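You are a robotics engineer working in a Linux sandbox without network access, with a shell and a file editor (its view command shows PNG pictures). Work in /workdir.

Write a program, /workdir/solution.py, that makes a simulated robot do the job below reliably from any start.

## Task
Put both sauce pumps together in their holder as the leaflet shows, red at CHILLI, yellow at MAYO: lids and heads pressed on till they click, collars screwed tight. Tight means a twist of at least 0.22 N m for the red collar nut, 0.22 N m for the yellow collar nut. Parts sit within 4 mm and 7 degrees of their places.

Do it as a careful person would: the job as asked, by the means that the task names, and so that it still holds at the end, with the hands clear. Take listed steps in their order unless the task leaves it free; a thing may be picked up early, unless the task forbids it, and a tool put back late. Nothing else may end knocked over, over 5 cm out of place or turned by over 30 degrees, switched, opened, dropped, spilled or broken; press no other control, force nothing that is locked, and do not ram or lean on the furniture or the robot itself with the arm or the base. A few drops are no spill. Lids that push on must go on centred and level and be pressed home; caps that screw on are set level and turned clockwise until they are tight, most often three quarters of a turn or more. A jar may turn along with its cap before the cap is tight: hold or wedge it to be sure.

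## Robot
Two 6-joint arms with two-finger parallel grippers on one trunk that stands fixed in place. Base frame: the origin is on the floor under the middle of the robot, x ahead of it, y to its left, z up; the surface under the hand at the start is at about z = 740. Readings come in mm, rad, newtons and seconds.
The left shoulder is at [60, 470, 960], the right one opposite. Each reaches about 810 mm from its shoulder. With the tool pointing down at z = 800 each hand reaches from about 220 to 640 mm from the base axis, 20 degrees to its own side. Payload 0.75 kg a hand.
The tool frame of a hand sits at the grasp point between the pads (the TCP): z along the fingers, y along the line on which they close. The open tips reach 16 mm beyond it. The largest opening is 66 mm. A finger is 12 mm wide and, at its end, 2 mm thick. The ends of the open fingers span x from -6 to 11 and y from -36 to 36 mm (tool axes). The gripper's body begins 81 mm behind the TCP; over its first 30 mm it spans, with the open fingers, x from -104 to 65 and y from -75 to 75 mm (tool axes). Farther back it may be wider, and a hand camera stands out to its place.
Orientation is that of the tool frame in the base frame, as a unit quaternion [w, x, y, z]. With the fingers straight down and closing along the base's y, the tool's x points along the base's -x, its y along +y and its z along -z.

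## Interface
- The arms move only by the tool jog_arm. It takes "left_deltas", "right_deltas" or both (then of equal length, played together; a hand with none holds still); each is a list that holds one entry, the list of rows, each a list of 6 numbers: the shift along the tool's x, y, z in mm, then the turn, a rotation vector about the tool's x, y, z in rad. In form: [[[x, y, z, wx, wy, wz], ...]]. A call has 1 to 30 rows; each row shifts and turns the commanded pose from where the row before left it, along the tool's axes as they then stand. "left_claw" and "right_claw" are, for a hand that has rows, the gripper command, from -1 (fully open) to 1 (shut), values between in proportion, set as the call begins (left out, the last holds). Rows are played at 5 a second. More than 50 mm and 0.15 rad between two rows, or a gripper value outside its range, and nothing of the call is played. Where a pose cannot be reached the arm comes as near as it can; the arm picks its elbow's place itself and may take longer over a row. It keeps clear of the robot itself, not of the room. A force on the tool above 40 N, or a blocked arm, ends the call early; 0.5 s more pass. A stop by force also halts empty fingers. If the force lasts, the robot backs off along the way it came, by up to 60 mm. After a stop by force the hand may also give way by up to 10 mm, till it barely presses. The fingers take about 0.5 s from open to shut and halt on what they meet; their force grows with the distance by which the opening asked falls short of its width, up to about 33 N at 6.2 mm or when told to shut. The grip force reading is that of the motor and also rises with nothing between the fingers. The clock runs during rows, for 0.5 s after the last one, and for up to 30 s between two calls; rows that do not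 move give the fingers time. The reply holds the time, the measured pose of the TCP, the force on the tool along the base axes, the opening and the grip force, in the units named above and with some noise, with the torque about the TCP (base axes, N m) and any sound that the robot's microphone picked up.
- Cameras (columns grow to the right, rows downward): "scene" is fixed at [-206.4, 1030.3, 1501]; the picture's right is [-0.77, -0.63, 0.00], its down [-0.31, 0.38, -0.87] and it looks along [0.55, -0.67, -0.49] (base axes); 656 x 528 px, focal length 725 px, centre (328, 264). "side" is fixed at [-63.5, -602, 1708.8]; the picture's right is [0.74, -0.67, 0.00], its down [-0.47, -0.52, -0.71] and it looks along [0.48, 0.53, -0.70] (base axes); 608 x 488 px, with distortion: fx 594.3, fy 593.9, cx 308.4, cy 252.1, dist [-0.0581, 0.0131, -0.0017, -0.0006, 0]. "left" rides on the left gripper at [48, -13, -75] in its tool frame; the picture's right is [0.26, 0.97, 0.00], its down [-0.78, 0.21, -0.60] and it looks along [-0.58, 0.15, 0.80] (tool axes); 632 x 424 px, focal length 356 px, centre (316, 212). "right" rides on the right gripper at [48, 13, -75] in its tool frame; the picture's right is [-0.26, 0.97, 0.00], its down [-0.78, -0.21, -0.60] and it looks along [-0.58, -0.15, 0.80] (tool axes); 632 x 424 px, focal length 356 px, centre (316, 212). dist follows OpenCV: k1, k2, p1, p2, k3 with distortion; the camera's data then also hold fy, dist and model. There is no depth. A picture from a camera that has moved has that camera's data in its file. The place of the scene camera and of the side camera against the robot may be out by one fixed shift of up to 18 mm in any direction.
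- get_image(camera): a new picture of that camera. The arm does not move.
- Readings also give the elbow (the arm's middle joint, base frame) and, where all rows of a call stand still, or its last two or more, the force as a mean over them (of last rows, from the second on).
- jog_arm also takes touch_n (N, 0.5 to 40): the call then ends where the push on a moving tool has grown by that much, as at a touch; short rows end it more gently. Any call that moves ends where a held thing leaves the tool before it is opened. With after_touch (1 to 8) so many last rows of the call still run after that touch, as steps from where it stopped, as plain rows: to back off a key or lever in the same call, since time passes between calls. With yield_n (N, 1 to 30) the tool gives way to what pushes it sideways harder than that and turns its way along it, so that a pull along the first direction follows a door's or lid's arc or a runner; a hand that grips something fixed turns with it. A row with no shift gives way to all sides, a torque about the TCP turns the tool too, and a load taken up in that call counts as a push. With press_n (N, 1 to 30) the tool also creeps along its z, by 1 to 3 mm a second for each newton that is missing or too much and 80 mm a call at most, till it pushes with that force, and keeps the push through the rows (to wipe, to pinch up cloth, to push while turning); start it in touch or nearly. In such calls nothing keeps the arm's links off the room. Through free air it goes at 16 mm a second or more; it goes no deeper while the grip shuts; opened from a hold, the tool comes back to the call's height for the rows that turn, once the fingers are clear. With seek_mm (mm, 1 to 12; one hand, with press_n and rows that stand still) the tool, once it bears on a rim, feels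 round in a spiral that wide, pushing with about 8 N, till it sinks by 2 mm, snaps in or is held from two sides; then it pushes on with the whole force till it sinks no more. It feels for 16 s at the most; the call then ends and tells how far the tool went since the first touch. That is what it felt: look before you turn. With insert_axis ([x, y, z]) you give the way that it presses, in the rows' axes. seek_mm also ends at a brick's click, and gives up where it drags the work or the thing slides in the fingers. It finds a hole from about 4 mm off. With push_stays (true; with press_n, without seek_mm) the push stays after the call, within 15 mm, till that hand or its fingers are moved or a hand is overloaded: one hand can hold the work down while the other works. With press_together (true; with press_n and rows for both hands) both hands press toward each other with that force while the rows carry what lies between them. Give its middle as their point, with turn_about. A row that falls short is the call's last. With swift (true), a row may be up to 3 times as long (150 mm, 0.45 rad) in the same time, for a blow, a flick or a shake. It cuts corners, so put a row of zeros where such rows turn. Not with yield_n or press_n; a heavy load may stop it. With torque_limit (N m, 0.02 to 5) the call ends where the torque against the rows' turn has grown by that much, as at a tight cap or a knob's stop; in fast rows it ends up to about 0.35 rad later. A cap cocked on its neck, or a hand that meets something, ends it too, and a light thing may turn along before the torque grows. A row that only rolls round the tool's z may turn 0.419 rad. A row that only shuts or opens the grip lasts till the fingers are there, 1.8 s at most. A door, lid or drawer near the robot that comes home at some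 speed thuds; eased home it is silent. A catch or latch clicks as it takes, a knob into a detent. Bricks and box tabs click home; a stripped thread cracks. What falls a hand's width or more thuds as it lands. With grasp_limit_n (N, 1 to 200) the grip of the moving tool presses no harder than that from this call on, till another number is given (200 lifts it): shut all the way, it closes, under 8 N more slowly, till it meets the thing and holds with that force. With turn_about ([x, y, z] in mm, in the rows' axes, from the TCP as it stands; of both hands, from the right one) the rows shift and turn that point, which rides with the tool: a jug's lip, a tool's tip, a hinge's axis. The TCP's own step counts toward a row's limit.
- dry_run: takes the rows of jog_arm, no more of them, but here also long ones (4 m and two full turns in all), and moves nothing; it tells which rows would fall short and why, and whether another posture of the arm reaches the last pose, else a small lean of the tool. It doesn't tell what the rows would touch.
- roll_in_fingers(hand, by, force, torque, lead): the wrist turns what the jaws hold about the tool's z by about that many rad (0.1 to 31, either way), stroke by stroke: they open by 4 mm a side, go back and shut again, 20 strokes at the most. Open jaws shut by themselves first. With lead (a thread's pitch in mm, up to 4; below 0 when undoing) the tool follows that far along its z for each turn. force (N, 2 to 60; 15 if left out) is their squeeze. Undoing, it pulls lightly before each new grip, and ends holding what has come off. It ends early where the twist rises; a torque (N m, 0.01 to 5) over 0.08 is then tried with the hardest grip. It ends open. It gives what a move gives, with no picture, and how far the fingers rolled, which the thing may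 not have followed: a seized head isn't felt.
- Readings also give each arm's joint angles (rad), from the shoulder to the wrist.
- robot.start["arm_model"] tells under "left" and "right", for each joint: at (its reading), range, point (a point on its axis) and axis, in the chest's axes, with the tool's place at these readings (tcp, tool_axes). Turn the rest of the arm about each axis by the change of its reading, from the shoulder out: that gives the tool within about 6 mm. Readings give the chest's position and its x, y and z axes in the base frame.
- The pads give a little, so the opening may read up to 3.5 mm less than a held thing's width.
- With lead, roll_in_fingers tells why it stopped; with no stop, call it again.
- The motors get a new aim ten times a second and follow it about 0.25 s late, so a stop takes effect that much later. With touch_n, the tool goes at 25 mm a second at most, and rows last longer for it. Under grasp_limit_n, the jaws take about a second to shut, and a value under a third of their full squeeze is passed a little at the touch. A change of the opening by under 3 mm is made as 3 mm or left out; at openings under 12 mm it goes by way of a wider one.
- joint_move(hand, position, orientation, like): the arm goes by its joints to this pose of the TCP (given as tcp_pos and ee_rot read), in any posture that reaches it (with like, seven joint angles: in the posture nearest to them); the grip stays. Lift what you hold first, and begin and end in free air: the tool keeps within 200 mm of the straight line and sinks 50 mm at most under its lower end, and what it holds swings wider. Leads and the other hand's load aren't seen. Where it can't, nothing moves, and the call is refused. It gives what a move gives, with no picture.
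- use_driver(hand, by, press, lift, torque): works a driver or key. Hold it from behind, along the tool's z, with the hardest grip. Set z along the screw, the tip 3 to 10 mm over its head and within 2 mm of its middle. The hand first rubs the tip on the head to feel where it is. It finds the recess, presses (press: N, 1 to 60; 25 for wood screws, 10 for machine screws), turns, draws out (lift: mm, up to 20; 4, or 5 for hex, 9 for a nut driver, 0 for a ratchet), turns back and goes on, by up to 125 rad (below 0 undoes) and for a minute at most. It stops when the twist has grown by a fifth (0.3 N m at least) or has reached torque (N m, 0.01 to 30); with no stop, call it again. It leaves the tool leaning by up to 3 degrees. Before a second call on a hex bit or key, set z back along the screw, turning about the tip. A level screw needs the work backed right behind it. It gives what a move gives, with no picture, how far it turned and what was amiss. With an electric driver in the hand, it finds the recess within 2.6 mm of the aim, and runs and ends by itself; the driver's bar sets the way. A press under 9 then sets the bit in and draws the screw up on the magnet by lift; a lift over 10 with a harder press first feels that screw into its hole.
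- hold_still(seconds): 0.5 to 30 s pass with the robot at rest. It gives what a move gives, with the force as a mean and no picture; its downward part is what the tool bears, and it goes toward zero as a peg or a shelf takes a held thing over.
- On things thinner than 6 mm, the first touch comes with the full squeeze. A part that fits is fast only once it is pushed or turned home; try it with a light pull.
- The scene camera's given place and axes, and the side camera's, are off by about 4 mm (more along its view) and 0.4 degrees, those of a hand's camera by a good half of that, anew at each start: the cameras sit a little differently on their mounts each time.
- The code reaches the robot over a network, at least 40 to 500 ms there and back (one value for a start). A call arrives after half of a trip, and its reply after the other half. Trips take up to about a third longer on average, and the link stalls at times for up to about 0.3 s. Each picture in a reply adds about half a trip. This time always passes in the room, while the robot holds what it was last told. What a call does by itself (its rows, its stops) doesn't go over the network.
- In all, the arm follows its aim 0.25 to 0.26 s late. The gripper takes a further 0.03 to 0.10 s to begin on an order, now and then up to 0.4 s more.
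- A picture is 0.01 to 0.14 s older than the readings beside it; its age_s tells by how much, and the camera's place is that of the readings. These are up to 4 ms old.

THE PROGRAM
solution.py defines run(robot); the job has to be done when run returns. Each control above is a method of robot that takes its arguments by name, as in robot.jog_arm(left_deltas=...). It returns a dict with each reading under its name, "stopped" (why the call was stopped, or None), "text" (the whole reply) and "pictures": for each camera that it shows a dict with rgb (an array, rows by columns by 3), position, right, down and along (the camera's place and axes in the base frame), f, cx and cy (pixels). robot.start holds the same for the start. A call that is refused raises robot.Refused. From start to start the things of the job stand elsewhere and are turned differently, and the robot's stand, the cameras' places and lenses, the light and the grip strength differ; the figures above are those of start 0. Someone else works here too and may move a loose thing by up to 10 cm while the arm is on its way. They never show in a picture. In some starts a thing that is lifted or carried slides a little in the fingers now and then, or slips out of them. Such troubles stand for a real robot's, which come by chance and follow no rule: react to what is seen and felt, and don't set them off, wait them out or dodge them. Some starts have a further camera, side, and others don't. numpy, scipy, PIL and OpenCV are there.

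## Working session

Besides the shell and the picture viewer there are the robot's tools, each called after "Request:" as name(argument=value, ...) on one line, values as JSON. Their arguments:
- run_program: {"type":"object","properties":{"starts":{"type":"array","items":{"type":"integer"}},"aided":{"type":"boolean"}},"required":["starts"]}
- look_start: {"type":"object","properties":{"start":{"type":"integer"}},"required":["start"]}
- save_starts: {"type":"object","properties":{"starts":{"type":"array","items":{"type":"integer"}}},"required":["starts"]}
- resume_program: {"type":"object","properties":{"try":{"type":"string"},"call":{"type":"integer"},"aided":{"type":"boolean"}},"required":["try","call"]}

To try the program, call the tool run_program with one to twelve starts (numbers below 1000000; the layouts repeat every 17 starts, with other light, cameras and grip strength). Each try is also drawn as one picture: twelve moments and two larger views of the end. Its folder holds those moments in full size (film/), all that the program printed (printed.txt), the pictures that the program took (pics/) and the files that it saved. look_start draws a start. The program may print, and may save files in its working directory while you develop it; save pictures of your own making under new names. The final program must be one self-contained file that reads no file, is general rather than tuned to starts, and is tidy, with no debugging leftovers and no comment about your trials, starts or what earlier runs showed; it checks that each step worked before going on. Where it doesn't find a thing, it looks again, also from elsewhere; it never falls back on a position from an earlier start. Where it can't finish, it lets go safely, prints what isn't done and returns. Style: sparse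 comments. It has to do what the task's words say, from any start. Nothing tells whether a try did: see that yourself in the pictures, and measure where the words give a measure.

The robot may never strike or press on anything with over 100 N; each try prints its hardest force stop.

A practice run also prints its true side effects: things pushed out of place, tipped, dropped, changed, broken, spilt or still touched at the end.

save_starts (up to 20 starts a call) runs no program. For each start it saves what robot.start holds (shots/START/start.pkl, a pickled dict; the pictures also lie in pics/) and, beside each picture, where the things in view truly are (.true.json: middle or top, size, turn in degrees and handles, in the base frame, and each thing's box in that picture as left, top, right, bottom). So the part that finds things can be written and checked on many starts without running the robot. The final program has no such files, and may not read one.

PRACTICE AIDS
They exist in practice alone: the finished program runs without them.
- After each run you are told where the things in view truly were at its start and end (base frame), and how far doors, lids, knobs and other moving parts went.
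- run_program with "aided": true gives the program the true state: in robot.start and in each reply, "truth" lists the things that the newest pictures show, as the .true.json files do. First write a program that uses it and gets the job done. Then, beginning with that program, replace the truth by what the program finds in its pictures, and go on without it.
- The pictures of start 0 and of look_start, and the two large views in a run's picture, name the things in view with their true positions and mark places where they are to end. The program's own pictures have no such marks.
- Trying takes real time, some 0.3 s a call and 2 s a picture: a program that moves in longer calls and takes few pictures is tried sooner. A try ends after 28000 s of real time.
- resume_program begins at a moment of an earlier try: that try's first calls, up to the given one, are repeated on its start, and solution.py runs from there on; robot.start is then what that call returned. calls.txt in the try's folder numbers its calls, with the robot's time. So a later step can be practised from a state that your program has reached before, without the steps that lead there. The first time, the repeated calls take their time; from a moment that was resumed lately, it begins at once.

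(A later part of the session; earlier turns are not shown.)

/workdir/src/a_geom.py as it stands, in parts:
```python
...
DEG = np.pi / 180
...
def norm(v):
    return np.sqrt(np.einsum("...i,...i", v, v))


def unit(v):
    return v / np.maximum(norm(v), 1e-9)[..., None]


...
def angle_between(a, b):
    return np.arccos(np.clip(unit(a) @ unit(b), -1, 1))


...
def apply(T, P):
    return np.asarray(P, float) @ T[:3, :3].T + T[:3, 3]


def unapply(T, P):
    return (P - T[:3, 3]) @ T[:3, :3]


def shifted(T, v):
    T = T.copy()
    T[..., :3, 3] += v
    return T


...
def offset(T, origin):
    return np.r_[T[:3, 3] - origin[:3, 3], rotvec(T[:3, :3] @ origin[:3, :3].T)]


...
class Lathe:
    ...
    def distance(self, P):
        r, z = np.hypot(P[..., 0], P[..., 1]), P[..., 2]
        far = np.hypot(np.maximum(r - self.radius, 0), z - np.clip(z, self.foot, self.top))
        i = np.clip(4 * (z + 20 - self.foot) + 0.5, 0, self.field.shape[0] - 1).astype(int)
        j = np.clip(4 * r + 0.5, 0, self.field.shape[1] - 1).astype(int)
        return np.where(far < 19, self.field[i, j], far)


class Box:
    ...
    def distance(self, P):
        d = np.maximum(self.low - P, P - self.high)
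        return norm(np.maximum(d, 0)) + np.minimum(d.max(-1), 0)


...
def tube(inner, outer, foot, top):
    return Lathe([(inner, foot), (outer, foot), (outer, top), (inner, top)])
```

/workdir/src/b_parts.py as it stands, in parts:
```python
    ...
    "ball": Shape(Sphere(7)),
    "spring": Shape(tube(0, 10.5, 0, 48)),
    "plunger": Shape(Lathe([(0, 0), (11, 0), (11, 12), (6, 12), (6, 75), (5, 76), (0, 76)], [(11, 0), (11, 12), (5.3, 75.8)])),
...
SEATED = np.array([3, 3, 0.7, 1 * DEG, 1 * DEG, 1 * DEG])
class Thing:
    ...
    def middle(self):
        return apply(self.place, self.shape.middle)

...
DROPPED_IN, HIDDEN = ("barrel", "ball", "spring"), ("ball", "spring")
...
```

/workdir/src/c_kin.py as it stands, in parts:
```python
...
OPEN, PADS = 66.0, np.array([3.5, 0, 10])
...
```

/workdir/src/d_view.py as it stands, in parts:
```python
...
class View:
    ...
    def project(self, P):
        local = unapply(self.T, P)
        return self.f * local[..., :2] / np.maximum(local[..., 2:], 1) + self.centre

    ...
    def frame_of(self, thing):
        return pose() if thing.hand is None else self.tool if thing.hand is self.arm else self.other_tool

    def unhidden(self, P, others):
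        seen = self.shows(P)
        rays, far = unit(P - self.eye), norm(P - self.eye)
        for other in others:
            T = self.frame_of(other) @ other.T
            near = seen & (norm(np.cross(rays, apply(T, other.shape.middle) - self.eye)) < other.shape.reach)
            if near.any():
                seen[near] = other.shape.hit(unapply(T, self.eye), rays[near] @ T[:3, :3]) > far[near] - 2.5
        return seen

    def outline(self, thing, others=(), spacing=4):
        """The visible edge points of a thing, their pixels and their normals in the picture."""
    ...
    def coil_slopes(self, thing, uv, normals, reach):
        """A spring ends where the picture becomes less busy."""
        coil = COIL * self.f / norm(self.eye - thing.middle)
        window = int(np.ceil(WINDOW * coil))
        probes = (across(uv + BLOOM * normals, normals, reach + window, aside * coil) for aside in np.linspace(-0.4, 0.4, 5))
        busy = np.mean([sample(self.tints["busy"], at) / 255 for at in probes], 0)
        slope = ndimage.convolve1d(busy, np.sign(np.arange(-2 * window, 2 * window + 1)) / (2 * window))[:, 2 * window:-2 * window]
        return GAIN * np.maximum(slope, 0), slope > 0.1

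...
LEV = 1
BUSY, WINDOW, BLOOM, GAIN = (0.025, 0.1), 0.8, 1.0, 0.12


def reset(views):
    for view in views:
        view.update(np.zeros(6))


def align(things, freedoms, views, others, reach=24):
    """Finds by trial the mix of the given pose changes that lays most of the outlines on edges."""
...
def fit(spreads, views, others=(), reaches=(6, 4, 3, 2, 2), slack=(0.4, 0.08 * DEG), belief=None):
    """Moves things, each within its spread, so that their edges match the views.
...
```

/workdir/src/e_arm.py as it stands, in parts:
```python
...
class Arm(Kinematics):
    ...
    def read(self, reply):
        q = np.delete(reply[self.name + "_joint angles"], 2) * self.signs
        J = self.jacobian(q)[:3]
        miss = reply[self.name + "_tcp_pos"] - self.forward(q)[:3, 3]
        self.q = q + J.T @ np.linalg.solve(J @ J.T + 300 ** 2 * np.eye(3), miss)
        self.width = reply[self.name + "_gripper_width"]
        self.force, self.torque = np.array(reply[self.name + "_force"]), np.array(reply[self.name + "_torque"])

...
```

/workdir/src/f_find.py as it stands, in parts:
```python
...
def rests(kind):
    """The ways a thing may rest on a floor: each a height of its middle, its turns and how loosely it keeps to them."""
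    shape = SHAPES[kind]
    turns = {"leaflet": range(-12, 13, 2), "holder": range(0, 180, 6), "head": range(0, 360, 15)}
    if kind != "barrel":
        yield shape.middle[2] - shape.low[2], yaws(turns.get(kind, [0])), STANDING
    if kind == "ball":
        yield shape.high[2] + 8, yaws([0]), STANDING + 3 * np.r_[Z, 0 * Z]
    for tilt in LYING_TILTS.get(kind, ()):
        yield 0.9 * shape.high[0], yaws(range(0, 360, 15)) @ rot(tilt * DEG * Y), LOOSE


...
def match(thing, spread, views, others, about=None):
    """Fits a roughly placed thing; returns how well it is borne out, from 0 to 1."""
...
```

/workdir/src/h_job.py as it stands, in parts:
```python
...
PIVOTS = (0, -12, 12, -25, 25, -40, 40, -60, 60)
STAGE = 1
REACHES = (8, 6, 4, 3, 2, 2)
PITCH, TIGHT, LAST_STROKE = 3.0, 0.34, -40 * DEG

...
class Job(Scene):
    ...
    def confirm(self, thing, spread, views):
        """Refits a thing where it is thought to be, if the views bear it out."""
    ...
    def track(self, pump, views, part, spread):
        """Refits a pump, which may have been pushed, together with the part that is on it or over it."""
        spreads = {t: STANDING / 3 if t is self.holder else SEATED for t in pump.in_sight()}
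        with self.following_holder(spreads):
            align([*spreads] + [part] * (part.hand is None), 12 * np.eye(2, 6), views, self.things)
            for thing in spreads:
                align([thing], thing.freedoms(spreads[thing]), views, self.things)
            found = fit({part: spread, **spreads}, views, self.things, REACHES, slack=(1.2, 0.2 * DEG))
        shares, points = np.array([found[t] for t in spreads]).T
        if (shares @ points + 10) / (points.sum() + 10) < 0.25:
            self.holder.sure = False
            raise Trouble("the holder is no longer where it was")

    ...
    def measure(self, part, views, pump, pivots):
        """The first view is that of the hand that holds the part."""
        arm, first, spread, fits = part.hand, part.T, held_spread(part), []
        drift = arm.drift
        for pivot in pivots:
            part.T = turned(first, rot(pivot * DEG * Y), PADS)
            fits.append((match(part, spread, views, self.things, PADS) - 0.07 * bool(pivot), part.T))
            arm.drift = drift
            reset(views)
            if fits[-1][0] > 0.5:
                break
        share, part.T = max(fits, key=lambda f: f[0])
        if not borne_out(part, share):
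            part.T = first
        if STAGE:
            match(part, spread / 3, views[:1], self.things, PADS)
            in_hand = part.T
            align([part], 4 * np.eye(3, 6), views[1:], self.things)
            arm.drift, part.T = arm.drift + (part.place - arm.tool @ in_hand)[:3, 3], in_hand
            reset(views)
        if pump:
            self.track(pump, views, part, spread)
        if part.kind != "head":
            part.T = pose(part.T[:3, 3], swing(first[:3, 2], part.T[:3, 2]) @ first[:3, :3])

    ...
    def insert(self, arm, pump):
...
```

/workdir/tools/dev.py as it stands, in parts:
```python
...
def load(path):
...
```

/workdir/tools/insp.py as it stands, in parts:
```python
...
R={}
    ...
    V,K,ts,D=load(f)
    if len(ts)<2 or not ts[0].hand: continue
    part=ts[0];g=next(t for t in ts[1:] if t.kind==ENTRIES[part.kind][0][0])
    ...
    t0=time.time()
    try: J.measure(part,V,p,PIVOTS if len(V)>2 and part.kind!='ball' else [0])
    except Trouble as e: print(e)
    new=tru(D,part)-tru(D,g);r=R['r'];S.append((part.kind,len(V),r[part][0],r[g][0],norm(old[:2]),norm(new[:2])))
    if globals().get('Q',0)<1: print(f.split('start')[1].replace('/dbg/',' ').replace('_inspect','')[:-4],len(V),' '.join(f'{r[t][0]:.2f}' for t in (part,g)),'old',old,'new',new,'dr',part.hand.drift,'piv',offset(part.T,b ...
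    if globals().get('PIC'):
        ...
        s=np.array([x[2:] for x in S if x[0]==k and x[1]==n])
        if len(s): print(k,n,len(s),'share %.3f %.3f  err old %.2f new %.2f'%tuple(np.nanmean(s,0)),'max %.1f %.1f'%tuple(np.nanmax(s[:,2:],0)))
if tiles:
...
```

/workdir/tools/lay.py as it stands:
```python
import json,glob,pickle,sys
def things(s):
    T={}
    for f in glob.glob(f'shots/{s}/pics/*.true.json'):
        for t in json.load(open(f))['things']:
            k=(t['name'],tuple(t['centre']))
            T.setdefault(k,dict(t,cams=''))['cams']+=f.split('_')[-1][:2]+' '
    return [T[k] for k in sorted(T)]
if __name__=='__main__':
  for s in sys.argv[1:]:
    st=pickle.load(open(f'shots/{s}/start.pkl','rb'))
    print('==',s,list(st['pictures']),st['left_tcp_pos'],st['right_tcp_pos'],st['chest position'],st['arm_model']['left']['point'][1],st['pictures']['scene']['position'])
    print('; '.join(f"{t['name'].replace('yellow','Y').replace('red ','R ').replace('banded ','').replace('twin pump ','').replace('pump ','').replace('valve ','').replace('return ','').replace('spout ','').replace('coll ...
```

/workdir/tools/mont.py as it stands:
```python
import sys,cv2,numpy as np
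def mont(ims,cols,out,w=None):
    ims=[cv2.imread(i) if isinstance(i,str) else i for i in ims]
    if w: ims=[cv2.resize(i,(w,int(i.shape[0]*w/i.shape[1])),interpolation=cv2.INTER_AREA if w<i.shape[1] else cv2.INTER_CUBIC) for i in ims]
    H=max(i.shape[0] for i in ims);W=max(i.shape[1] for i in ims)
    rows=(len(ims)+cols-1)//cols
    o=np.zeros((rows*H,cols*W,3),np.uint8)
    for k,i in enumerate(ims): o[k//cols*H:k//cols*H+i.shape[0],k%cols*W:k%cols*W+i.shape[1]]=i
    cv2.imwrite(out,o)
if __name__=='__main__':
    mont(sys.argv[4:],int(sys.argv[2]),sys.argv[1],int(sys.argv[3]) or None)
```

View /workdir/view/a.png

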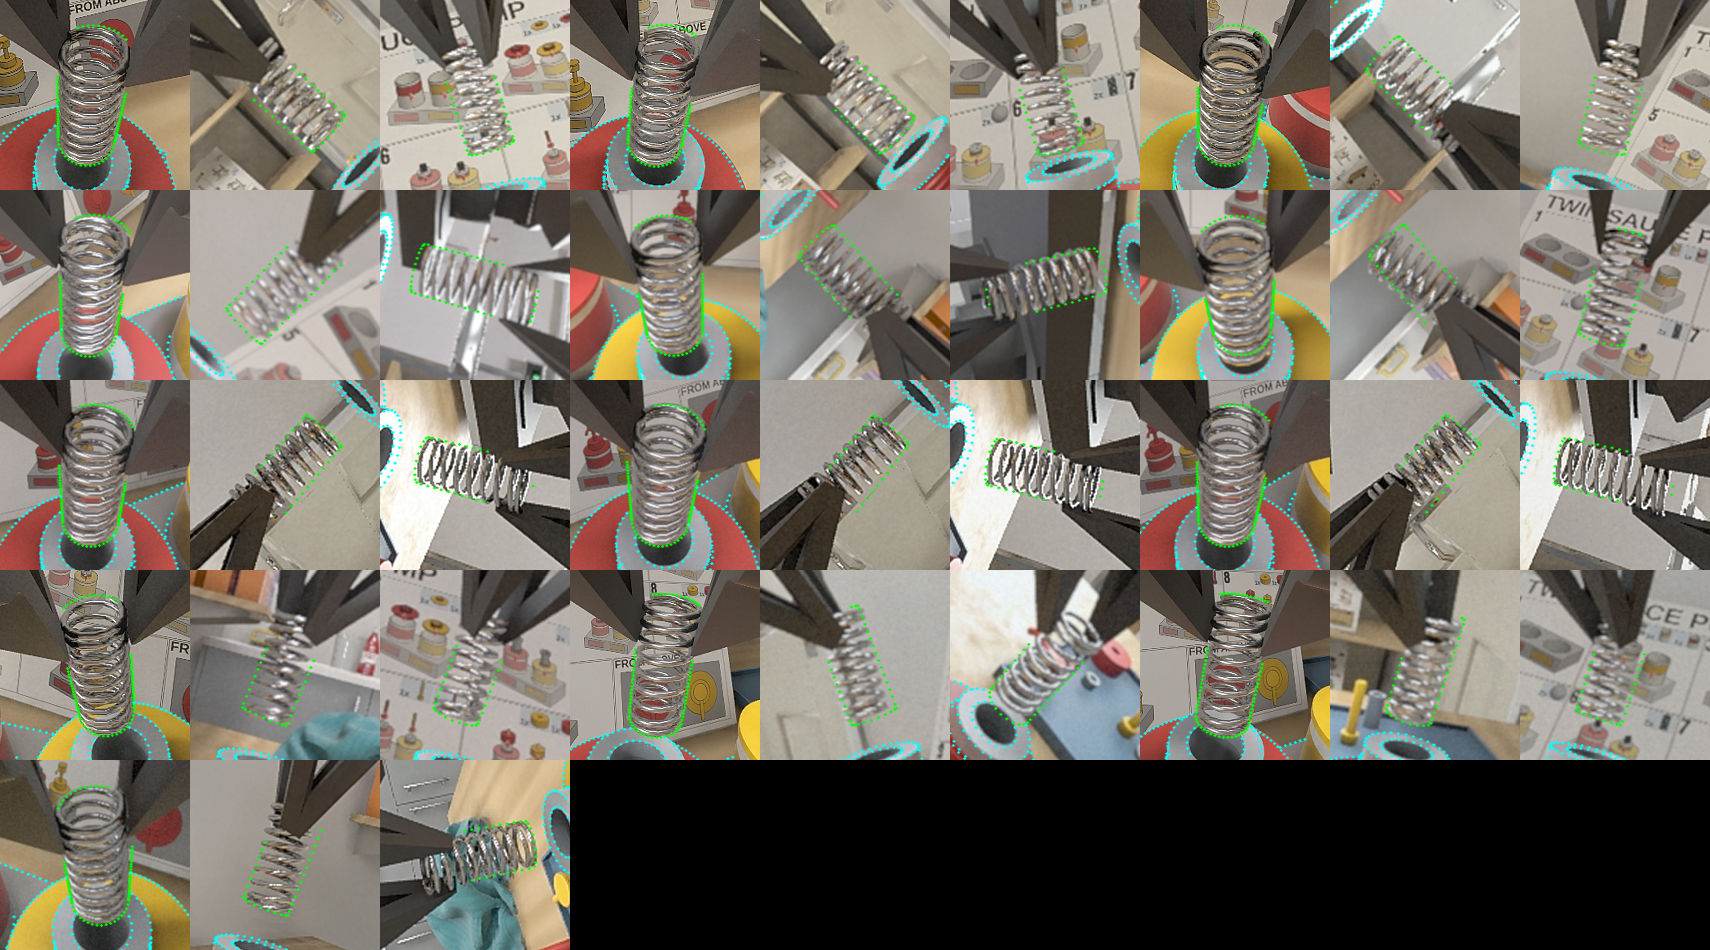

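```bash
cd /workdir && python3 - <<'E'
import sys
sys.path.insert(0,'tools'); from sub import sub
sub('tools/insp.py',"S.append((part.kind,len(V),r[part][0],r[g][0],norm(old[:2]),norm(new[:2])))","tl=min((x for x in D['truth'] if x['name'].endswith(part.kind)),key=lambda x:norm(x['centre']-part.middle),default=dict(tilt=np.nan))['tilt'] if D['truth'] else np.nan;et=angle_between(part.axis,Z)/DEG;S.append((part.kind,len(V),r[part][0],r[g][0],norm(old[:2]),norm(new[:2]),abs(new[2]),abs(tl-et)))")
sub('tools/insp.py',"offset(part.T,b)[3:]/DEG)","offset(part.T,b)[3:]/DEG,f'tilt {et:.0f}/{tl}')")
sub('tools/insp.py',"err old %.2f new %.2f'%tuple(np.nanmean(s,0)),'max %.1f %.1f'","err old %.2f new %.2f z %.2f tilt %.2f'%tuple(np.nanmean(s,0)),'max %.1f %.1f %.1f %.1f'")
E
python3 tools/insp.py 'runs/035*/dbg/*inspect_spring.pkl' | sed 's/old.*new/ /'
t(){ echo "$@" $(python3 tools/insp.py 'runs/035*/dbg/*inspect_spring.pkl' Q=1 "$@"); }
(t BLOOM=0; t BLOOM=-1; t BLOOM=0 STAGE=0; t BLOOM=0 WINDOW=0.5) & (t "SHAPES['spring']=Shape(tube(0,10,0,48))"; t "SHAPES['spring']=Shape(tube(0,10,0,48))" BLOOM=0.5;  t "SHAPES['spring']=Shape(tube(0,10,0.5,47.5))" BLOOM=0;  t BLOOM=0 "BUSY=(0.015,0.06)"); wait
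```

```text
0 0683_spring 3 0.64 0.81   [ 1.8 -1.1 -2.1] dr [ 0.6 -1.3 -0.8] piv [-0.  -3.6  0. ] tilt 4/1
0 0729_spring 3 0.54 0.79   [ 2.2 -0.9 -2.4] dr [ 0.  -1.4  0.3] piv [-0.1 -2.3  0.1] tilt 1/1
0 0780_spring 3 0.54 0.77   [-0.   0.3 -0.2] dr [ 1.2 -0.8  0. ] piv [ 0.1 -2.7 -0. ] tilt 2/1
11 0796_spring 3 0.47 0.62   [ 0.  -0.6  1.3] dr [-0.6 -1.1 -1.1] piv [ 0.7  0.3 -0.2] tilt 1/0
11 0853_spring 3 0.55 0.75   [-0.9 -0.5  2.1] dr [0.6 0.6 0.3] piv [ 0.5 -3.1 -0.1] tilt 3/1
11 0869_spring 3 0.41 0.72   [-0.4 -0.5 -1.1] dr [0.3 0.6 0. ] piv [ 0.8 -3.8 -0.2] tilt 4/8
12 0559_spring 3 0.58 0.73   [ 1.2 -0.5 -1.2] dr [ 1.  -1.  -0.3] piv [ 0.6 -3.8 -0.2] tilt 4/0
12 0603_spring 3 0.52 0.75   [ 0.8 -1.3 -1. ] dr [ 1.  -0.9 -0.6] piv [-0.5 -6.1  0.2] tilt 6/1
12 0643_spring 3 0.59 0.71   [ 1.8 -1.  -1.4] dr [ 0.7 -0.9 -0. ] piv [-0.6 -3.   0.2] tilt 5/1
12 0693_spring 3 0.59 0.75   [ 1.6  0.5 -1.2] dr [ 1.2  0.6 -0.2] piv [ 1.6 -8.5 -0.7] tilt 9/2
9 0708_spring 3 0.42 0.67   [0.3 0.5 0.4] dr [0.3 0.9 0.4] piv [ 0.8 -6.6 -0.7] tilt 6/1
9 0735_spring 3 0.41 0.70   [ 0.1  1.  -1.8] dr [-0.5  0.6  1.5] piv [-0.9  4.7  0.7] tilt 4/3
9 0776_spring 3 0.54 0.78   [ 1.7  0.9 -1.1] dr [-0.2  0.   0.3] piv [ 0.7 -7.  -0.2] tilt 7/1
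spring 3 13 share 0.524 0.737  err   1.34 z 1.33 tilt 3.39 max 2.3 2.4 2.4 7.0
BLOOM=0 spring 3 13 share 0.544 0.740 err old 1.28 new 1.02 z 0.81 tilt 2.17 max 2.3 2.7 1.9 5.6
SHAPES['spring']=Shape(tube(0,10,0,48)) spring 3 13 share 0.532 0.740 err old 1.28 new 1.43 z 1.13 tilt 2.73 max 2.3 3.2 2.1 7.0
BLOOM=-1 spring 3 13 share 0.532 0.744 err old 1.28 new 1.09 z 0.47 tilt 1.76 max 2.3 1.7 1.0 3.1
SHAPES['spring']=Shape(tube(0,10,0,48)) BLOOM=0.5 spring 3 13 share 0.514 0.737 err old 1.28 new 1.49 z 1.11 tilt 3.26 max 2.3 2.5 2.4 20.6
BLOOM=0 STAGE=0 spring 3 13 share 0.523 0.745 err old 1.28 new 1.32 z 1.04 tilt 2.39 max 2.3 3.9 2.4 5.6
SHAPES['spring']=Shape(tube(0,10,0.5,47.5)) BLOOM=0 spring 3 13 share 0.522 0.736 err old 1.28 new 1.04 z 0.58 tilt 2.12 max 2.3 2.3 1.3 6.2
BLOOM=0 WINDOW=0.5 spring 3 13 share 0.533 0.746 err old 1.28 new 1.08 z 0.86 tilt 2.80 max 2.3 1.8 1.4 7.3
BLOOM=0 BUSY=(0.015,0.06) spring 3 13 share 0.565 0.744 err old 1.28 new 1.08 z 0.71 tilt 2.24 max 2.3 2.7 1.8 5.0
```

```bash
cd /workdir && t(){ echo "$@" $(python3 tools/insp.py 'runs/035*/dbg/*inspect_spring.pkl' Q=1 BLOOM=0 "BUSY=(0.02,0.075)" "SHAPES['spring']=Shape(tube(0,$1))" $2 | cut -c12-); }
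(t 10.5,1.5,47; t 10.5,2.5,47; t 10,1.5,47; t 10.2,1.5,48;t 10.2,1,47 WINDOW=1.1 ) & (t 10,2.5,46; t 9.7,1.5,46.5; t 10.2,0,46; t 10.2,1,47; t 10.5,0,48 BLOOM=-1.5 ); wait
```

```text
10.5,1.5,47 share 0.576 0.745 err old 1.29 new 0.69 z 0.40 tilt 1.31 max 2.3 1.3 1.5 2.6
10,2.5,46 share 0.490 0.745 err old 1.29 new 1.54 z 0.84 tilt 4.04 max 2.3 4.9 2.5 10.5
10.5,2.5,47 share 0.569 0.744 err old 1.29 new 0.80 z 0.61 tilt 1.69 max 2.4 2.4 1.6 7.1
9.7,1.5,46.5 share 0.492 0.748 err old 1.28 new 1.52 z 0.43 tilt 3.49 max 2.3 4.9 1.1 9.3
10,1.5,47 share 0.529 0.744 err old 1.29 new 1.05 z 0.26 tilt 2.02 max 2.3 2.6 1.2 5.6
10.2,0,46 share 0.556 0.749 err old 1.28 new 1.07 z 0.26 tilt 2.41 max 2.3 2.7 1.1 11.9
10.2,1.5,48 share 0.554 0.745 err old 1.29 new 1.31 z 0.42 tilt 1.73 max 2.4 4.7 1.7 5.5
10.2,1,47 share 0.553 0.741 err old 1.28 new 0.98 z 0.31 tilt 1.59 max 2.3 2.2 1.1 4.5
10.2,1,47 WINDOW=1.1 share 0.542 0.746 err old 1.28 new 0.81 z 0.29 tilt 1.63 max 2.3 1.5 0.9 4.9
10.5,0,48 BLOOM=-1.5 share 0.522 0.743 err old 1.28 new 1.31 z 0.39 tilt 1.46 max 2.3 3.8 0.8 3.1
```

```bash
cd /workdir && t(){ echo "$@" $(python3 tools/insp.py 'runs/035*/dbg/*inspect_spring.pkl' Q=1 BLOOM=0 "BUSY=(0.02,0.075)" "SHAPES['spring']=Shape(tube(0,$1))" $2 | cut -c12-); }
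(t 10.5,1.25,46.75;t 10.5,1.25,46.75 WINDOW=1 ; t 10.7,1,47 WINDOW=1) & (t 10.8,1.25,46.75; t 10.8,1.25,46.75 WINDOW=1; t 10.7,1.5,46.5 WINDOW=1 ); wait; cat tools/det.py tools/gauge.py | head -60
```

```text
10.8,1.25,46.75 share 0.627 0.745 err old 1.28 new 0.70 z 0.31 tilt 0.89 max 2.3 2.0 1.5 2.3
10.5,1.25,46.75 share 0.580 0.749 err old 1.28 new 0.81 z 0.39 tilt 1.20 max 2.3 2.6 1.4 3.2
10.8,1.25,46.75 WINDOW=1 share 0.621 0.751 err old 1.28 new 0.57 z 0.38 tilt 1.42 max 2.3 0.9 0.9 5.5
10.5,1.25,46.75 WINDOW=1 share 0.574 0.744 err old 1.28 new 0.78 z 0.58 tilt 1.97 max 2.3 1.5 2.6 5.8
10.7,1.5,46.5 WINDOW=1 share 0.584 0.744 err old 1.28 new 0.60 z 0.53 tilt 1.64 max 2.3 1.0 1.8 5.9
10.7,1,47 WINDOW=1 share 0.613 0.746 err old 1.28 new 0.66 z 0.43 tilt 1.69 max 2.3 1.3 1.3 6.7
import sys; sys.path.insert(0,'tools')
from dev import *
for s in map(int,sys.argv[1:]):
    arms,V=survey_views(s);TR=lay_things(s%17);t0=time.process_time()
    K=recognise(arms,V)
    err=lambda t:min([norm(t.middle-x['centre']) for x in TR if x['name'].endswith(t.kind) and (t.colour=='grey' or x['name'].startswith(t.colour))]+[999])
    H=K[3];yaw=[x['yaw'] for x in TR if 'holder' in x['name']][0];O=K[:3]+K[4:]
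    print('==',s,f'{time.process_time()-t0:.0f}s',len(K),len(matched_features(V)),f'yaw {wrap(bearing(H.T[:3,0])-yaw*DEG)/DEG:.1f}',np.round([label_evidence(T,V,O) for T in (H.T,H.T@pose(R=rot(np.pi*Z)))],2),
      ' '.join(t.kind+str(np.round(sorted(-f[0] for f in t.note)[:3],2)*-1)+'!!!'*int(13<err(t)<999) for t in K if 13<err(t)<999 or max(f[0] for f in t.note)<.3),flush=True)
    mont([draw(V[i],K,1,0)[::-1,::-1] for i in (1,8,9,12,18,19)],3,f'view/d{s}.png')
    pickle.dump(([a.errors for a in arms],[a.cast for a in arms],[(t.kind,t.colour,t.T) for t in K]),open(f'runs/scene{s}.pkl','wb'))
import sys; sys.path.insert(0,'tools')
from dev import *
for s in range(102,119):
    _,_,K=pickle.load(open(f'runs/scene{s}.pkl','rb'));K=[Thing(*k) for k in K];A=[];B=[];bad=[]
    for x in lay_things(s%17):
        t=min((t for t in K if x['name'].endswith(t.kind)),key=lambda t:norm(t.middle-x['centre']))
        if norm(t.middle-x['centre'])<14: A.append(t.middle);B.append(x['centre'])
        else: bad.append((x['name'],x['centre']))
    A,B=np.array(A),np.array(B);a,b=A-A.mean(0),B-B.mean(0);R=Rotation.align_vectors(a,b)[0]
    e=a-R.apply(b);print(s,(A-B).mean(0).round(1),R.as_rotvec()/DEG,'sd',e.std(0).round(1),'max',norm(e).max().round(1),'scale',round(np.sqrt((a*a).sum()/(b*b).sum()),4),bad or '')
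```

```bash
cd /workdir && python3 - <<'E'
import sys
sys.path.insert(0,'tools'); from sub import sub
sub('src/d_view.py','LEV = 1\nBUSY, WINDOW, BLOOM, GAIN = (0.025, 0.1), 0.8, 1.0, 0.12\n\n\n','')
sub('src/d_view.py',' ** LEV','')
sub('src/d_view.py','*BUSY','0.02, 0.075')
sub('src/d_view.py','int(np.ceil(WINDOW * coil))','int(coil) + 1')
sub('src/d_view.py','uv + BLOOM * normals','uv')
sub('src/d_view.py','GAIN *','0.12 *')
sub('src/b_parts.py','tube(0, 10.5, 0, 48)','tube(0, 10.8, 1.2, 46.8)')
sub('src/f_find.py','yield shape.middle[2] - shape.low[2], yaws','yield shape.middle[2] - min(shape.low[2], 0), yaws')
sub('src/d_view.py','''rays[near] @ T[:3, :3]) > far[near] - 2.5
''','''rays[near] @ T[:3, :3]) > far[near] - 2.5
                if other.kind == "barrel":
                    seen[near] &= other.shape.distance(unapply(T, P[near])) > 2.5
''')
sub('src/h_job.py','STAGE = 1\nREACHES = (8, 6, 4, 3, 2, 2)\n','')
sub('src/h_job.py','REACHES, ','(8, 6, 4, 3, 2, 2), ')
sub('src/h_job.py','''        if STAGE:
            match(part, spread / 3, views[:1], self.things, PADS)
            in_hand = part.T
            align([part], 4 * np.eye(3, 6), views[1:], self.things)
            arm.drift, part.T = arm.drift + (part.place - arm.tool @ in_hand)[:3, 3], in_hand
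            reset(views)
''','''        match(part, spread / 3, views[:1], self.things, PADS)
        in_hand = part.T
        align([part], 4 * np.eye(3, 6), views[1:], self.things)
        arm.drift, part.T = arm.drift + (part.place - arm.tool @ in_hand)[:3, 3], in_hand
        reset(views)
''')
sub('tools/insp.py',"if len(ts)<2 or not ts[0].hand: continue","if len(ts)<2 or ts[0].kind in HIDDEN and not ts[0].hand: continue")
sub('tools/insp.py',"    try: J.measure(part,V,p,PIVOTS if len(V)>2 and part.kind!='ball' else [0])\n","""    try:
        if part.hand: J.measure(part,V,p,PIVOTS if len(V)>2 and part.kind!='ball' else [0])
        else:
            sp=np.array([3, 3, 3, 2 * DEG, 2 * DEG, 8 * DEG]);part.T=shifted(oldT,Z*globals().get('DZ',0));J.confirm(part,sp,V);J.track(p,V,part,sp);r=R['r'];J.confirm(part,sp,V);R['r']={**r,**R['r']}
""")
E
python3 tools/insp.py 'runs/035*/dbg/*check_seat_plunger.pkl' & python3 tools/insp.py 'runs/035*/dbg/*inspect_plunger.pkl' Q=1; wait; cat tools/tw.py; grep -n "tighten" runs/035_start11/log.txt; ls runs/035_start11
```

```text
plunger 2 10 share 0.845 0.671  err old 1.41 new 1.71 z 1.56 tilt 2.80 max 2.8 9.3 3.2 5.2
plunger 3 6 share 0.747 0.779  err old 1.06 new 1.05 z 1.37 tilt 0.33 max 1.8 1.6 1.6 0.8
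import sys; sys.path.insert(0,'tools')
from dev import *
import re
d=sys.argv[1];A=mkarms();D=pickle.load(open(sorted(glob.glob(f'runs/{d}/dbg/*.pkl'))[-1],'rb'));L={}
for a,e in zip(A.values(),D['errors']): a.errors=e
for l in open(f'runs/{d}/log.txt'):
    w=l.split()
    if len(w)>1 and w[1]=='>': L[int(w[0])]=[int(x) for x in re.findall(r' y(-?\d+)',l)]
    if len(w)>1 and w[1] in('begin','touch'): L[-int(w[0])]=' '.join(w)
row=[];k=0
for c in pickle.load(open(f'runs/{d}/calls.pkl','rb')):
    if 'twists' in c['by']:
        R=A[c['h']].true_tool(c['q'])[:3,:3];row.append((c['n'],int(100*(c['M']+np.cross(c['F'],R@PADS)/1000)[2]),c['w'],c['F']))
    elif row:
        print(row[0][0],row[-1][2],*[r[1] for r in row],'lid,nut',L.get(row[0][0]-1),L.get(row[-1][0]),row[-1][3].round());row=[];k+=1
        if k>=int(sys.argv[2]): break
    if 'bear_down' in c['by'] and 'tighten' in c['by']: print(c['F'].round(),end='')
    if -c['n'] in L: print(L[-c['n']])
575:1224    tighten red nut 
741:1367    tighten red nut 
902:1504    tighten red nut 
1060:1637    tighten red nut 
1219:1771    tighten red nut 
1370:1897    tighten red nut 
1537:2040    tighten red nut 
1684:2160    tighten red nut 
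1844:2295    tighten red nut 
2005:2432    tighten red nut 
2156:2558    tighten red nut 
2349:2834    tighten yellow nut 
calls.pkl
calls.txt
dbg
film
film.png
log.txt
pics
printed.txt
solution.py
stateTraceback (most recent call last):
  File "/workdir/tools/insp.py", line 31, in <module>
    if globals().get('Q',0)<1: print(f.split('start')[1].replace('/dbg/',' ').replace('_inspect','')[:-4],len(V),' '.join(f'{r[t][0]:.2f}' for t in (part,g)),'old',old,'new',new,'dr',part.hand.drift,'piv',offset(part.T,b)[3:]/DEG,f'tilt {et:.0f}/{tl}')
                                                                                                                                                                                       ^^^^^^^^^^^^^^^
AttributeError: 'NoneType' object has no attribute 'drift'
```

```bash
cd /workdir && sed -i "s/'dr',part.hand.drift/'dr',V[0].arm.drift/" tools/insp.py; python3 tools/insp.py 'runs/035*/dbg/*check_seat_plunger.pkl' | sed 's/dr.*tilt/ /' & python3 tools/insp.py 'runs/035*/dbg/*inspect_plunger.pkl' PIC=10 N=170 | sed 's/old.*new/ /' > /tmp/o.txt; wait; cat /tmp/o.txt; python3 tools/tw.py 035_start11 200 | sed 's/^\(\[[^]]*\]\)*//' | grep -A2 begin | grep -v "^--\|begin" | cut -c1-110
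```

```text
0 0885_check_seat_plunger 2 0.83 0.78 old [ 0.7 -1.1 -3.4] new [ 0.6 -1.6 -1.9]   0/0
11 0982_check_seat_plunger 2 0.75 0.67 old [ 0.5 -1.4 -3. ] new [ 0.7 -1.4 -1. ]   1/0
11 1046_check_seat_plunger 2 0.75 0.72 old [ 0.4 -3.1 -2.3] new [ 0.4 -2.9 -2.2]   0/0
12 0804_check_seat_plunger 2 0.74 0.86 old [-0.4 -0.2 -3.2] new [-0.5 -0.6 -3.6]   1/0
9 0850_check_seat_plunger 2 0.76 0.77 old [-0.9  3.6 -1.7] new [-0.9  3.7 -1.8]   4/0
9 0953_check_seat_plunger 2 0.71 0.85 old [-0.1  0.4 -0.9] new [ 0.   0.4 -0.1]   1/0
plunger 2 6 share 0.758 0.774  err old 1.75 new 1.84 z 1.76 tilt 1.25 max 3.8 3.8 3.6 4.1
0 0863_plunger 3 0.81 0.80   [ 0.8 -0.2 -1.4] dr [ 0.1 -0.9  0.7] piv [-0.4  0.2  0.2] tilt 0/0
0 0875_plunger 2 0.92 0.75   [-0.4  1.   1. ] dr [ 0.4 -0.9 -1.2] piv [ 0.8  4.3 -0.4] tilt 4/1
11 0949_plunger 3 0.71 0.68   [ 0.7 -1.1 -1.5] dr [-0.3 -1.4  0.5] piv [-0.  -0.1  0. ] tilt 0/0
11 0964_plunger 2 0.85 0.56   [ 0.9 -0.5  1.1] dr [ 0.6 -1.5 -0.7] piv [ 1.2  5.3 -0.3] tilt 5/0
11 0972_plunger 2 0.85 0.55   [ 0.7 -0.4  2.6] dr [ 0.3 -1.6 -1. ] piv [ 1.3  7.6 -0.4] tilt 7/2
11 1012_plunger 3 0.71 0.68   [ 0.1 -1.3 -1.4] dr [-0.2 -1.2  0.3] piv [-0.1  1.1  0. ] tilt 1/0
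11 1038_plunger 2 0.75 0.68   [ 1.2 -1.7  0.5] dr [-0.4 -1.4 -0.9] piv [ 0.8  6.  -0.3] tilt 5/2
12 0763_plunger 3 0.75 0.80   [-0.5 -0.3 -1.2] dr [-0.2 -0.1  0. ] piv [ 0.7  0.1 -0.2] tilt 1/1
12 0776_plunger 2 0.90 0.70   [-0.5 -0.   2.4] dr [ 0.2  0.5 -1.1] piv [ 0.5  3.9 -0.1] tilt 3/0
12 0786_plunger 2 0.88 0.70   [0.1 0.3 3.2] dr [ 0.3  0.4 -1. ] piv [ 1.1  4.5 -0.3] tilt 4/1
12 0797_plunger 2 0.90 0.73   [ 0.4 -0.3  2.7] dr [ 0.4 -0.6 -0.8] piv [ 0.5  4.3 -0.1] tilt 3/2
9 0832_plunger 3 0.82 0.85   [ 0.4 -0.5 -1.1] dr [-1.7 -1.5  1.4] piv [-0.4  0.1  0.3] tilt 1/1
9 0840_plunger 2 0.93 0.61   [-9.3  0.7  1. ] dr [ 0.8 -2.   1.1] piv [-0.1  1.9  0.1] tilt 2/1
9 0912_plunger 3 0.67 0.86   [ 0.4 -1.5 -1.6] dr [-1.4 -1.2  0.9] piv [-0.8 -0.7  0.2] tilt 1/1
9 0935_plunger 2 0.74 0.70   [ 0.4  0.7 -0.1] dr [-0.1 -0.6  0.7] piv [ 0.6  2.1 -0.2] tilt 1/0
9 0946_plunger 2 0.73 0.74   [ 0.4 -0.5  1. ] dr [-0.3 -1.1  1.1] piv [-0.5  2.6  0.2] tilt 2/0
plunger 2 10 share 0.845 0.671  err   1.71 z 1.56 tilt 2.80 max 2.8 9.3 3.2 5.2
plunger 3 6 share 0.747 0.779  err   1.05 z 1.37 tilt 0.33 max 1.8 1.6 1.6 0.8
1234 touch (10) right lean 48
1253 65.6 2 4 10 8 7 9 7 9 10 lid,nut [176, -168] [176, -168] [-6.  3.  0.]
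1268 49.6 -4 17 23 26 31 34 38 44 11 lid,nut [176, -168] [155, 162] [-5.  2. -1.]
1390 65.6 2 5 8 1 7 4 6 9 5 lid,nut [2, 9] [2, 9] [-6.  4. -0.]
1405 50.6 1 23 25 30 30 27 37 48 12 lid,nut [2, 9] [-28, -22] [-4.  2.  0.]
1526 65.9 -4 9 7 11 5 6 11 12 8 lid,nut [-179, -173] [-179, -173] [-6.  5. -0.]
1541 50.6 2 23 34 35 34 35 43 13 11 lid,nut [-179, -173] [152, 157] [-6.  4.  0.]
1660 65.9 1 8 6 13 14 9 10 10 14 lid,nut [-1, 5] [-1, 5] [-6.  4. -0.]
1675 49.6 -17 24 29 32 28 40 51 8 16 lid,nut [-1, 5] [-30, -25] [-6.  3. -0.]
1803 65.9 -1 6 8 6 8 6 8 lid,nut [180, -175] [-180, -175] [-4.  4. -1.]
1816 50.2 0 33 27 35 33 39 43 lid,nut [-180, -175] [161, 165] [-4.  0.  0.]
1923 65.6 0 6 4 3 7 10 10 10 8 lid,nut [74, 78] [74, 78] [-6.  4. -0.]
1938 51.2 -11 23 31 33 33 28 40 35 34 lid,nut [74, 78] [46, 49] [-5.  2.  1.]
2060 65.9 -6 8 4 7 7 8 2 lid,nut [-99, -96] [-99, -95] [-6.  3. -0.]
2072 49.6 2 26 31 29 34 43 11 lid,nut [-98, -95] [-118, -115] [-6.  2.  0.]
2182 65.9 -7 3 7 8 1 1 8 7 7 lid,nut [139, 142] [139, 142] [-6.  4. -0.]
2198 49.6 -7 23 28 38 2 12 13 11 9 lid,nut [139, 142] [116, 119] [1. 1. 3.]
2322 65.9 -6 8 3 9 11 6 10 8 7 lid,nut [-33, -30] [-33, -30] [-8.  3. -0.]
2337 49.6 3 13 29 33 34 32 45 59 12 lid,nut [-33, -30] [-61, -58] [-6.  3. -0.]
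2460 65.6 -3 7 8 11 8 7 9 lid,nut [149, 152] [149, 152] [-5.  3. -0.]
2473 50.2 0 27 27 22 29 28 31 lid,nut [149, 152] [129, 132] [-5.  2.  0.]
2586 65.9 -1 10 10 7 3 6 6 lid,nut [42, 44] [42, 44] [-4.  3.  0.]
2598 49.6 8 23 26 33 20 25 25 lid,nut [42, 45] [33, 35] [-4.  2. -1.]
```

View /workdir/view/a.png

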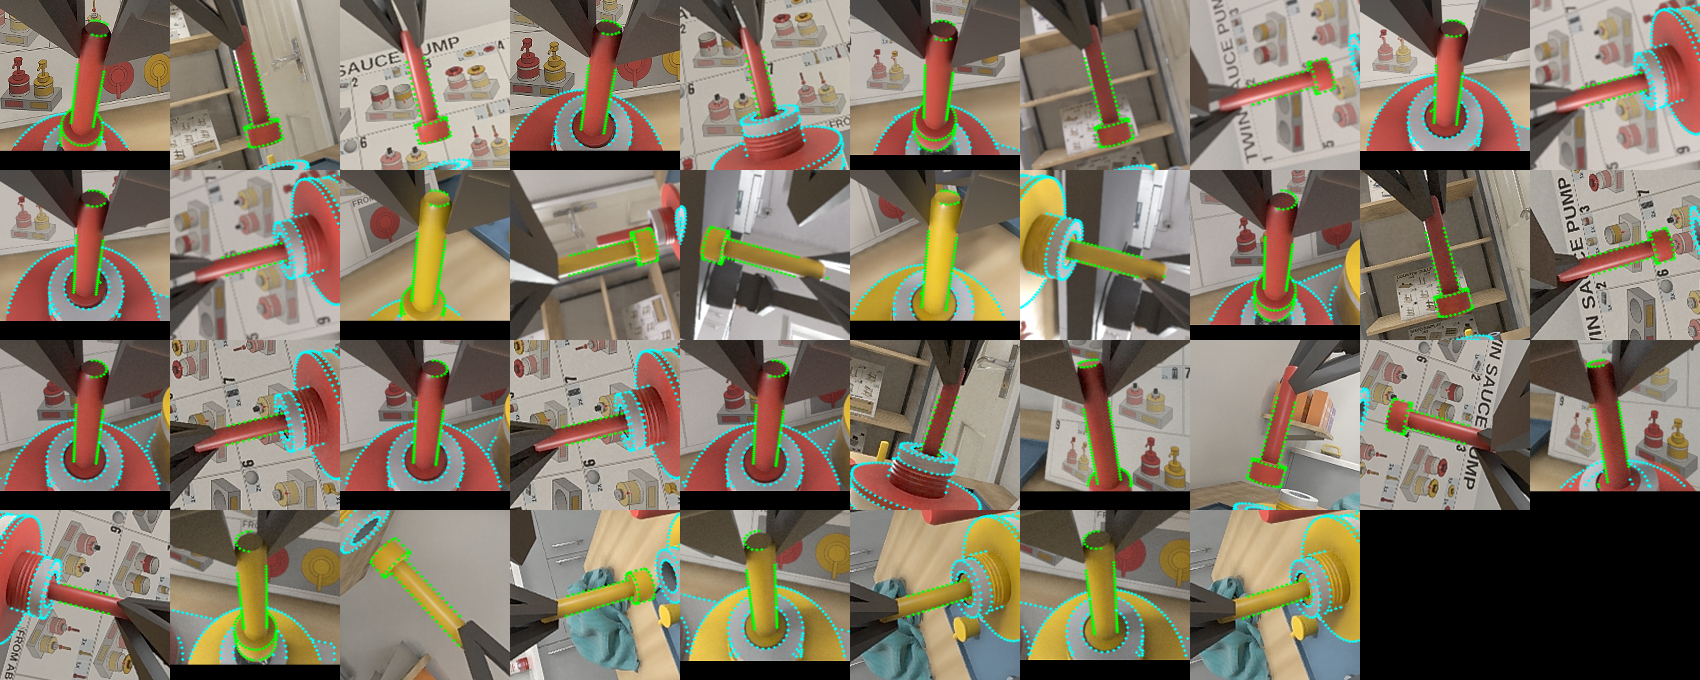

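```bash
cd /workdir && cat > /tmp/z.py <<'E'
exec(open('tools/dev.py').read())
tiles=[]
for f in ['035_start12/dbg/0763_inspect_plunger','035_start0/dbg/0863_inspect_plunger','035_start12/dbg/0804_check_seat_plunger','035_start11/dbg/1046_check_seat_plunger']:
    V,K,ts,D=load('runs/'+f+'.pkl');t=ts[0]
    fit({x:SEATED for x in ts},V,K,slack=(1.2,.2*DEG))
    for v in V:
      for h in ((72,6) if t.hand else (72,14)):
        P=apply(v.frame_of(t)@t.T,h*Z);c=v.project(P);up=unit(v.project(P+Z)-c);n=260;s=n/34*norm(P-v.eye)/v.f
        R=s*np.array([[-up[1],up[0]],[-up[0],-up[1]]]);M=np.c_[R,n/2-R@c];o=cv2.warpAffine((255*(v.rgb[...,::-1]/255)**.7).astype(np.uint8),M,(n,n),flags=cv2.INTER_CUBIC)
        for x in v.outline(t,K,3)[1]: cv2.circle(o,tuple(np.rint((M[:,:2]@x+M[:,2])*16).astype(int)),13,(0,255,0),-1,cv2.LINE_AA,4)
        tiles.append(o)
c=6;tiles+=[0*tiles[0]]*(-len(tiles)%c);cv2.imwrite('view/a.png',np.vstack([np.hstack(tiles[k:k+c]) for k in range(0,len(tiles),c)]))
E
python3 /tmp/z.py
```

```text
(no output)
```

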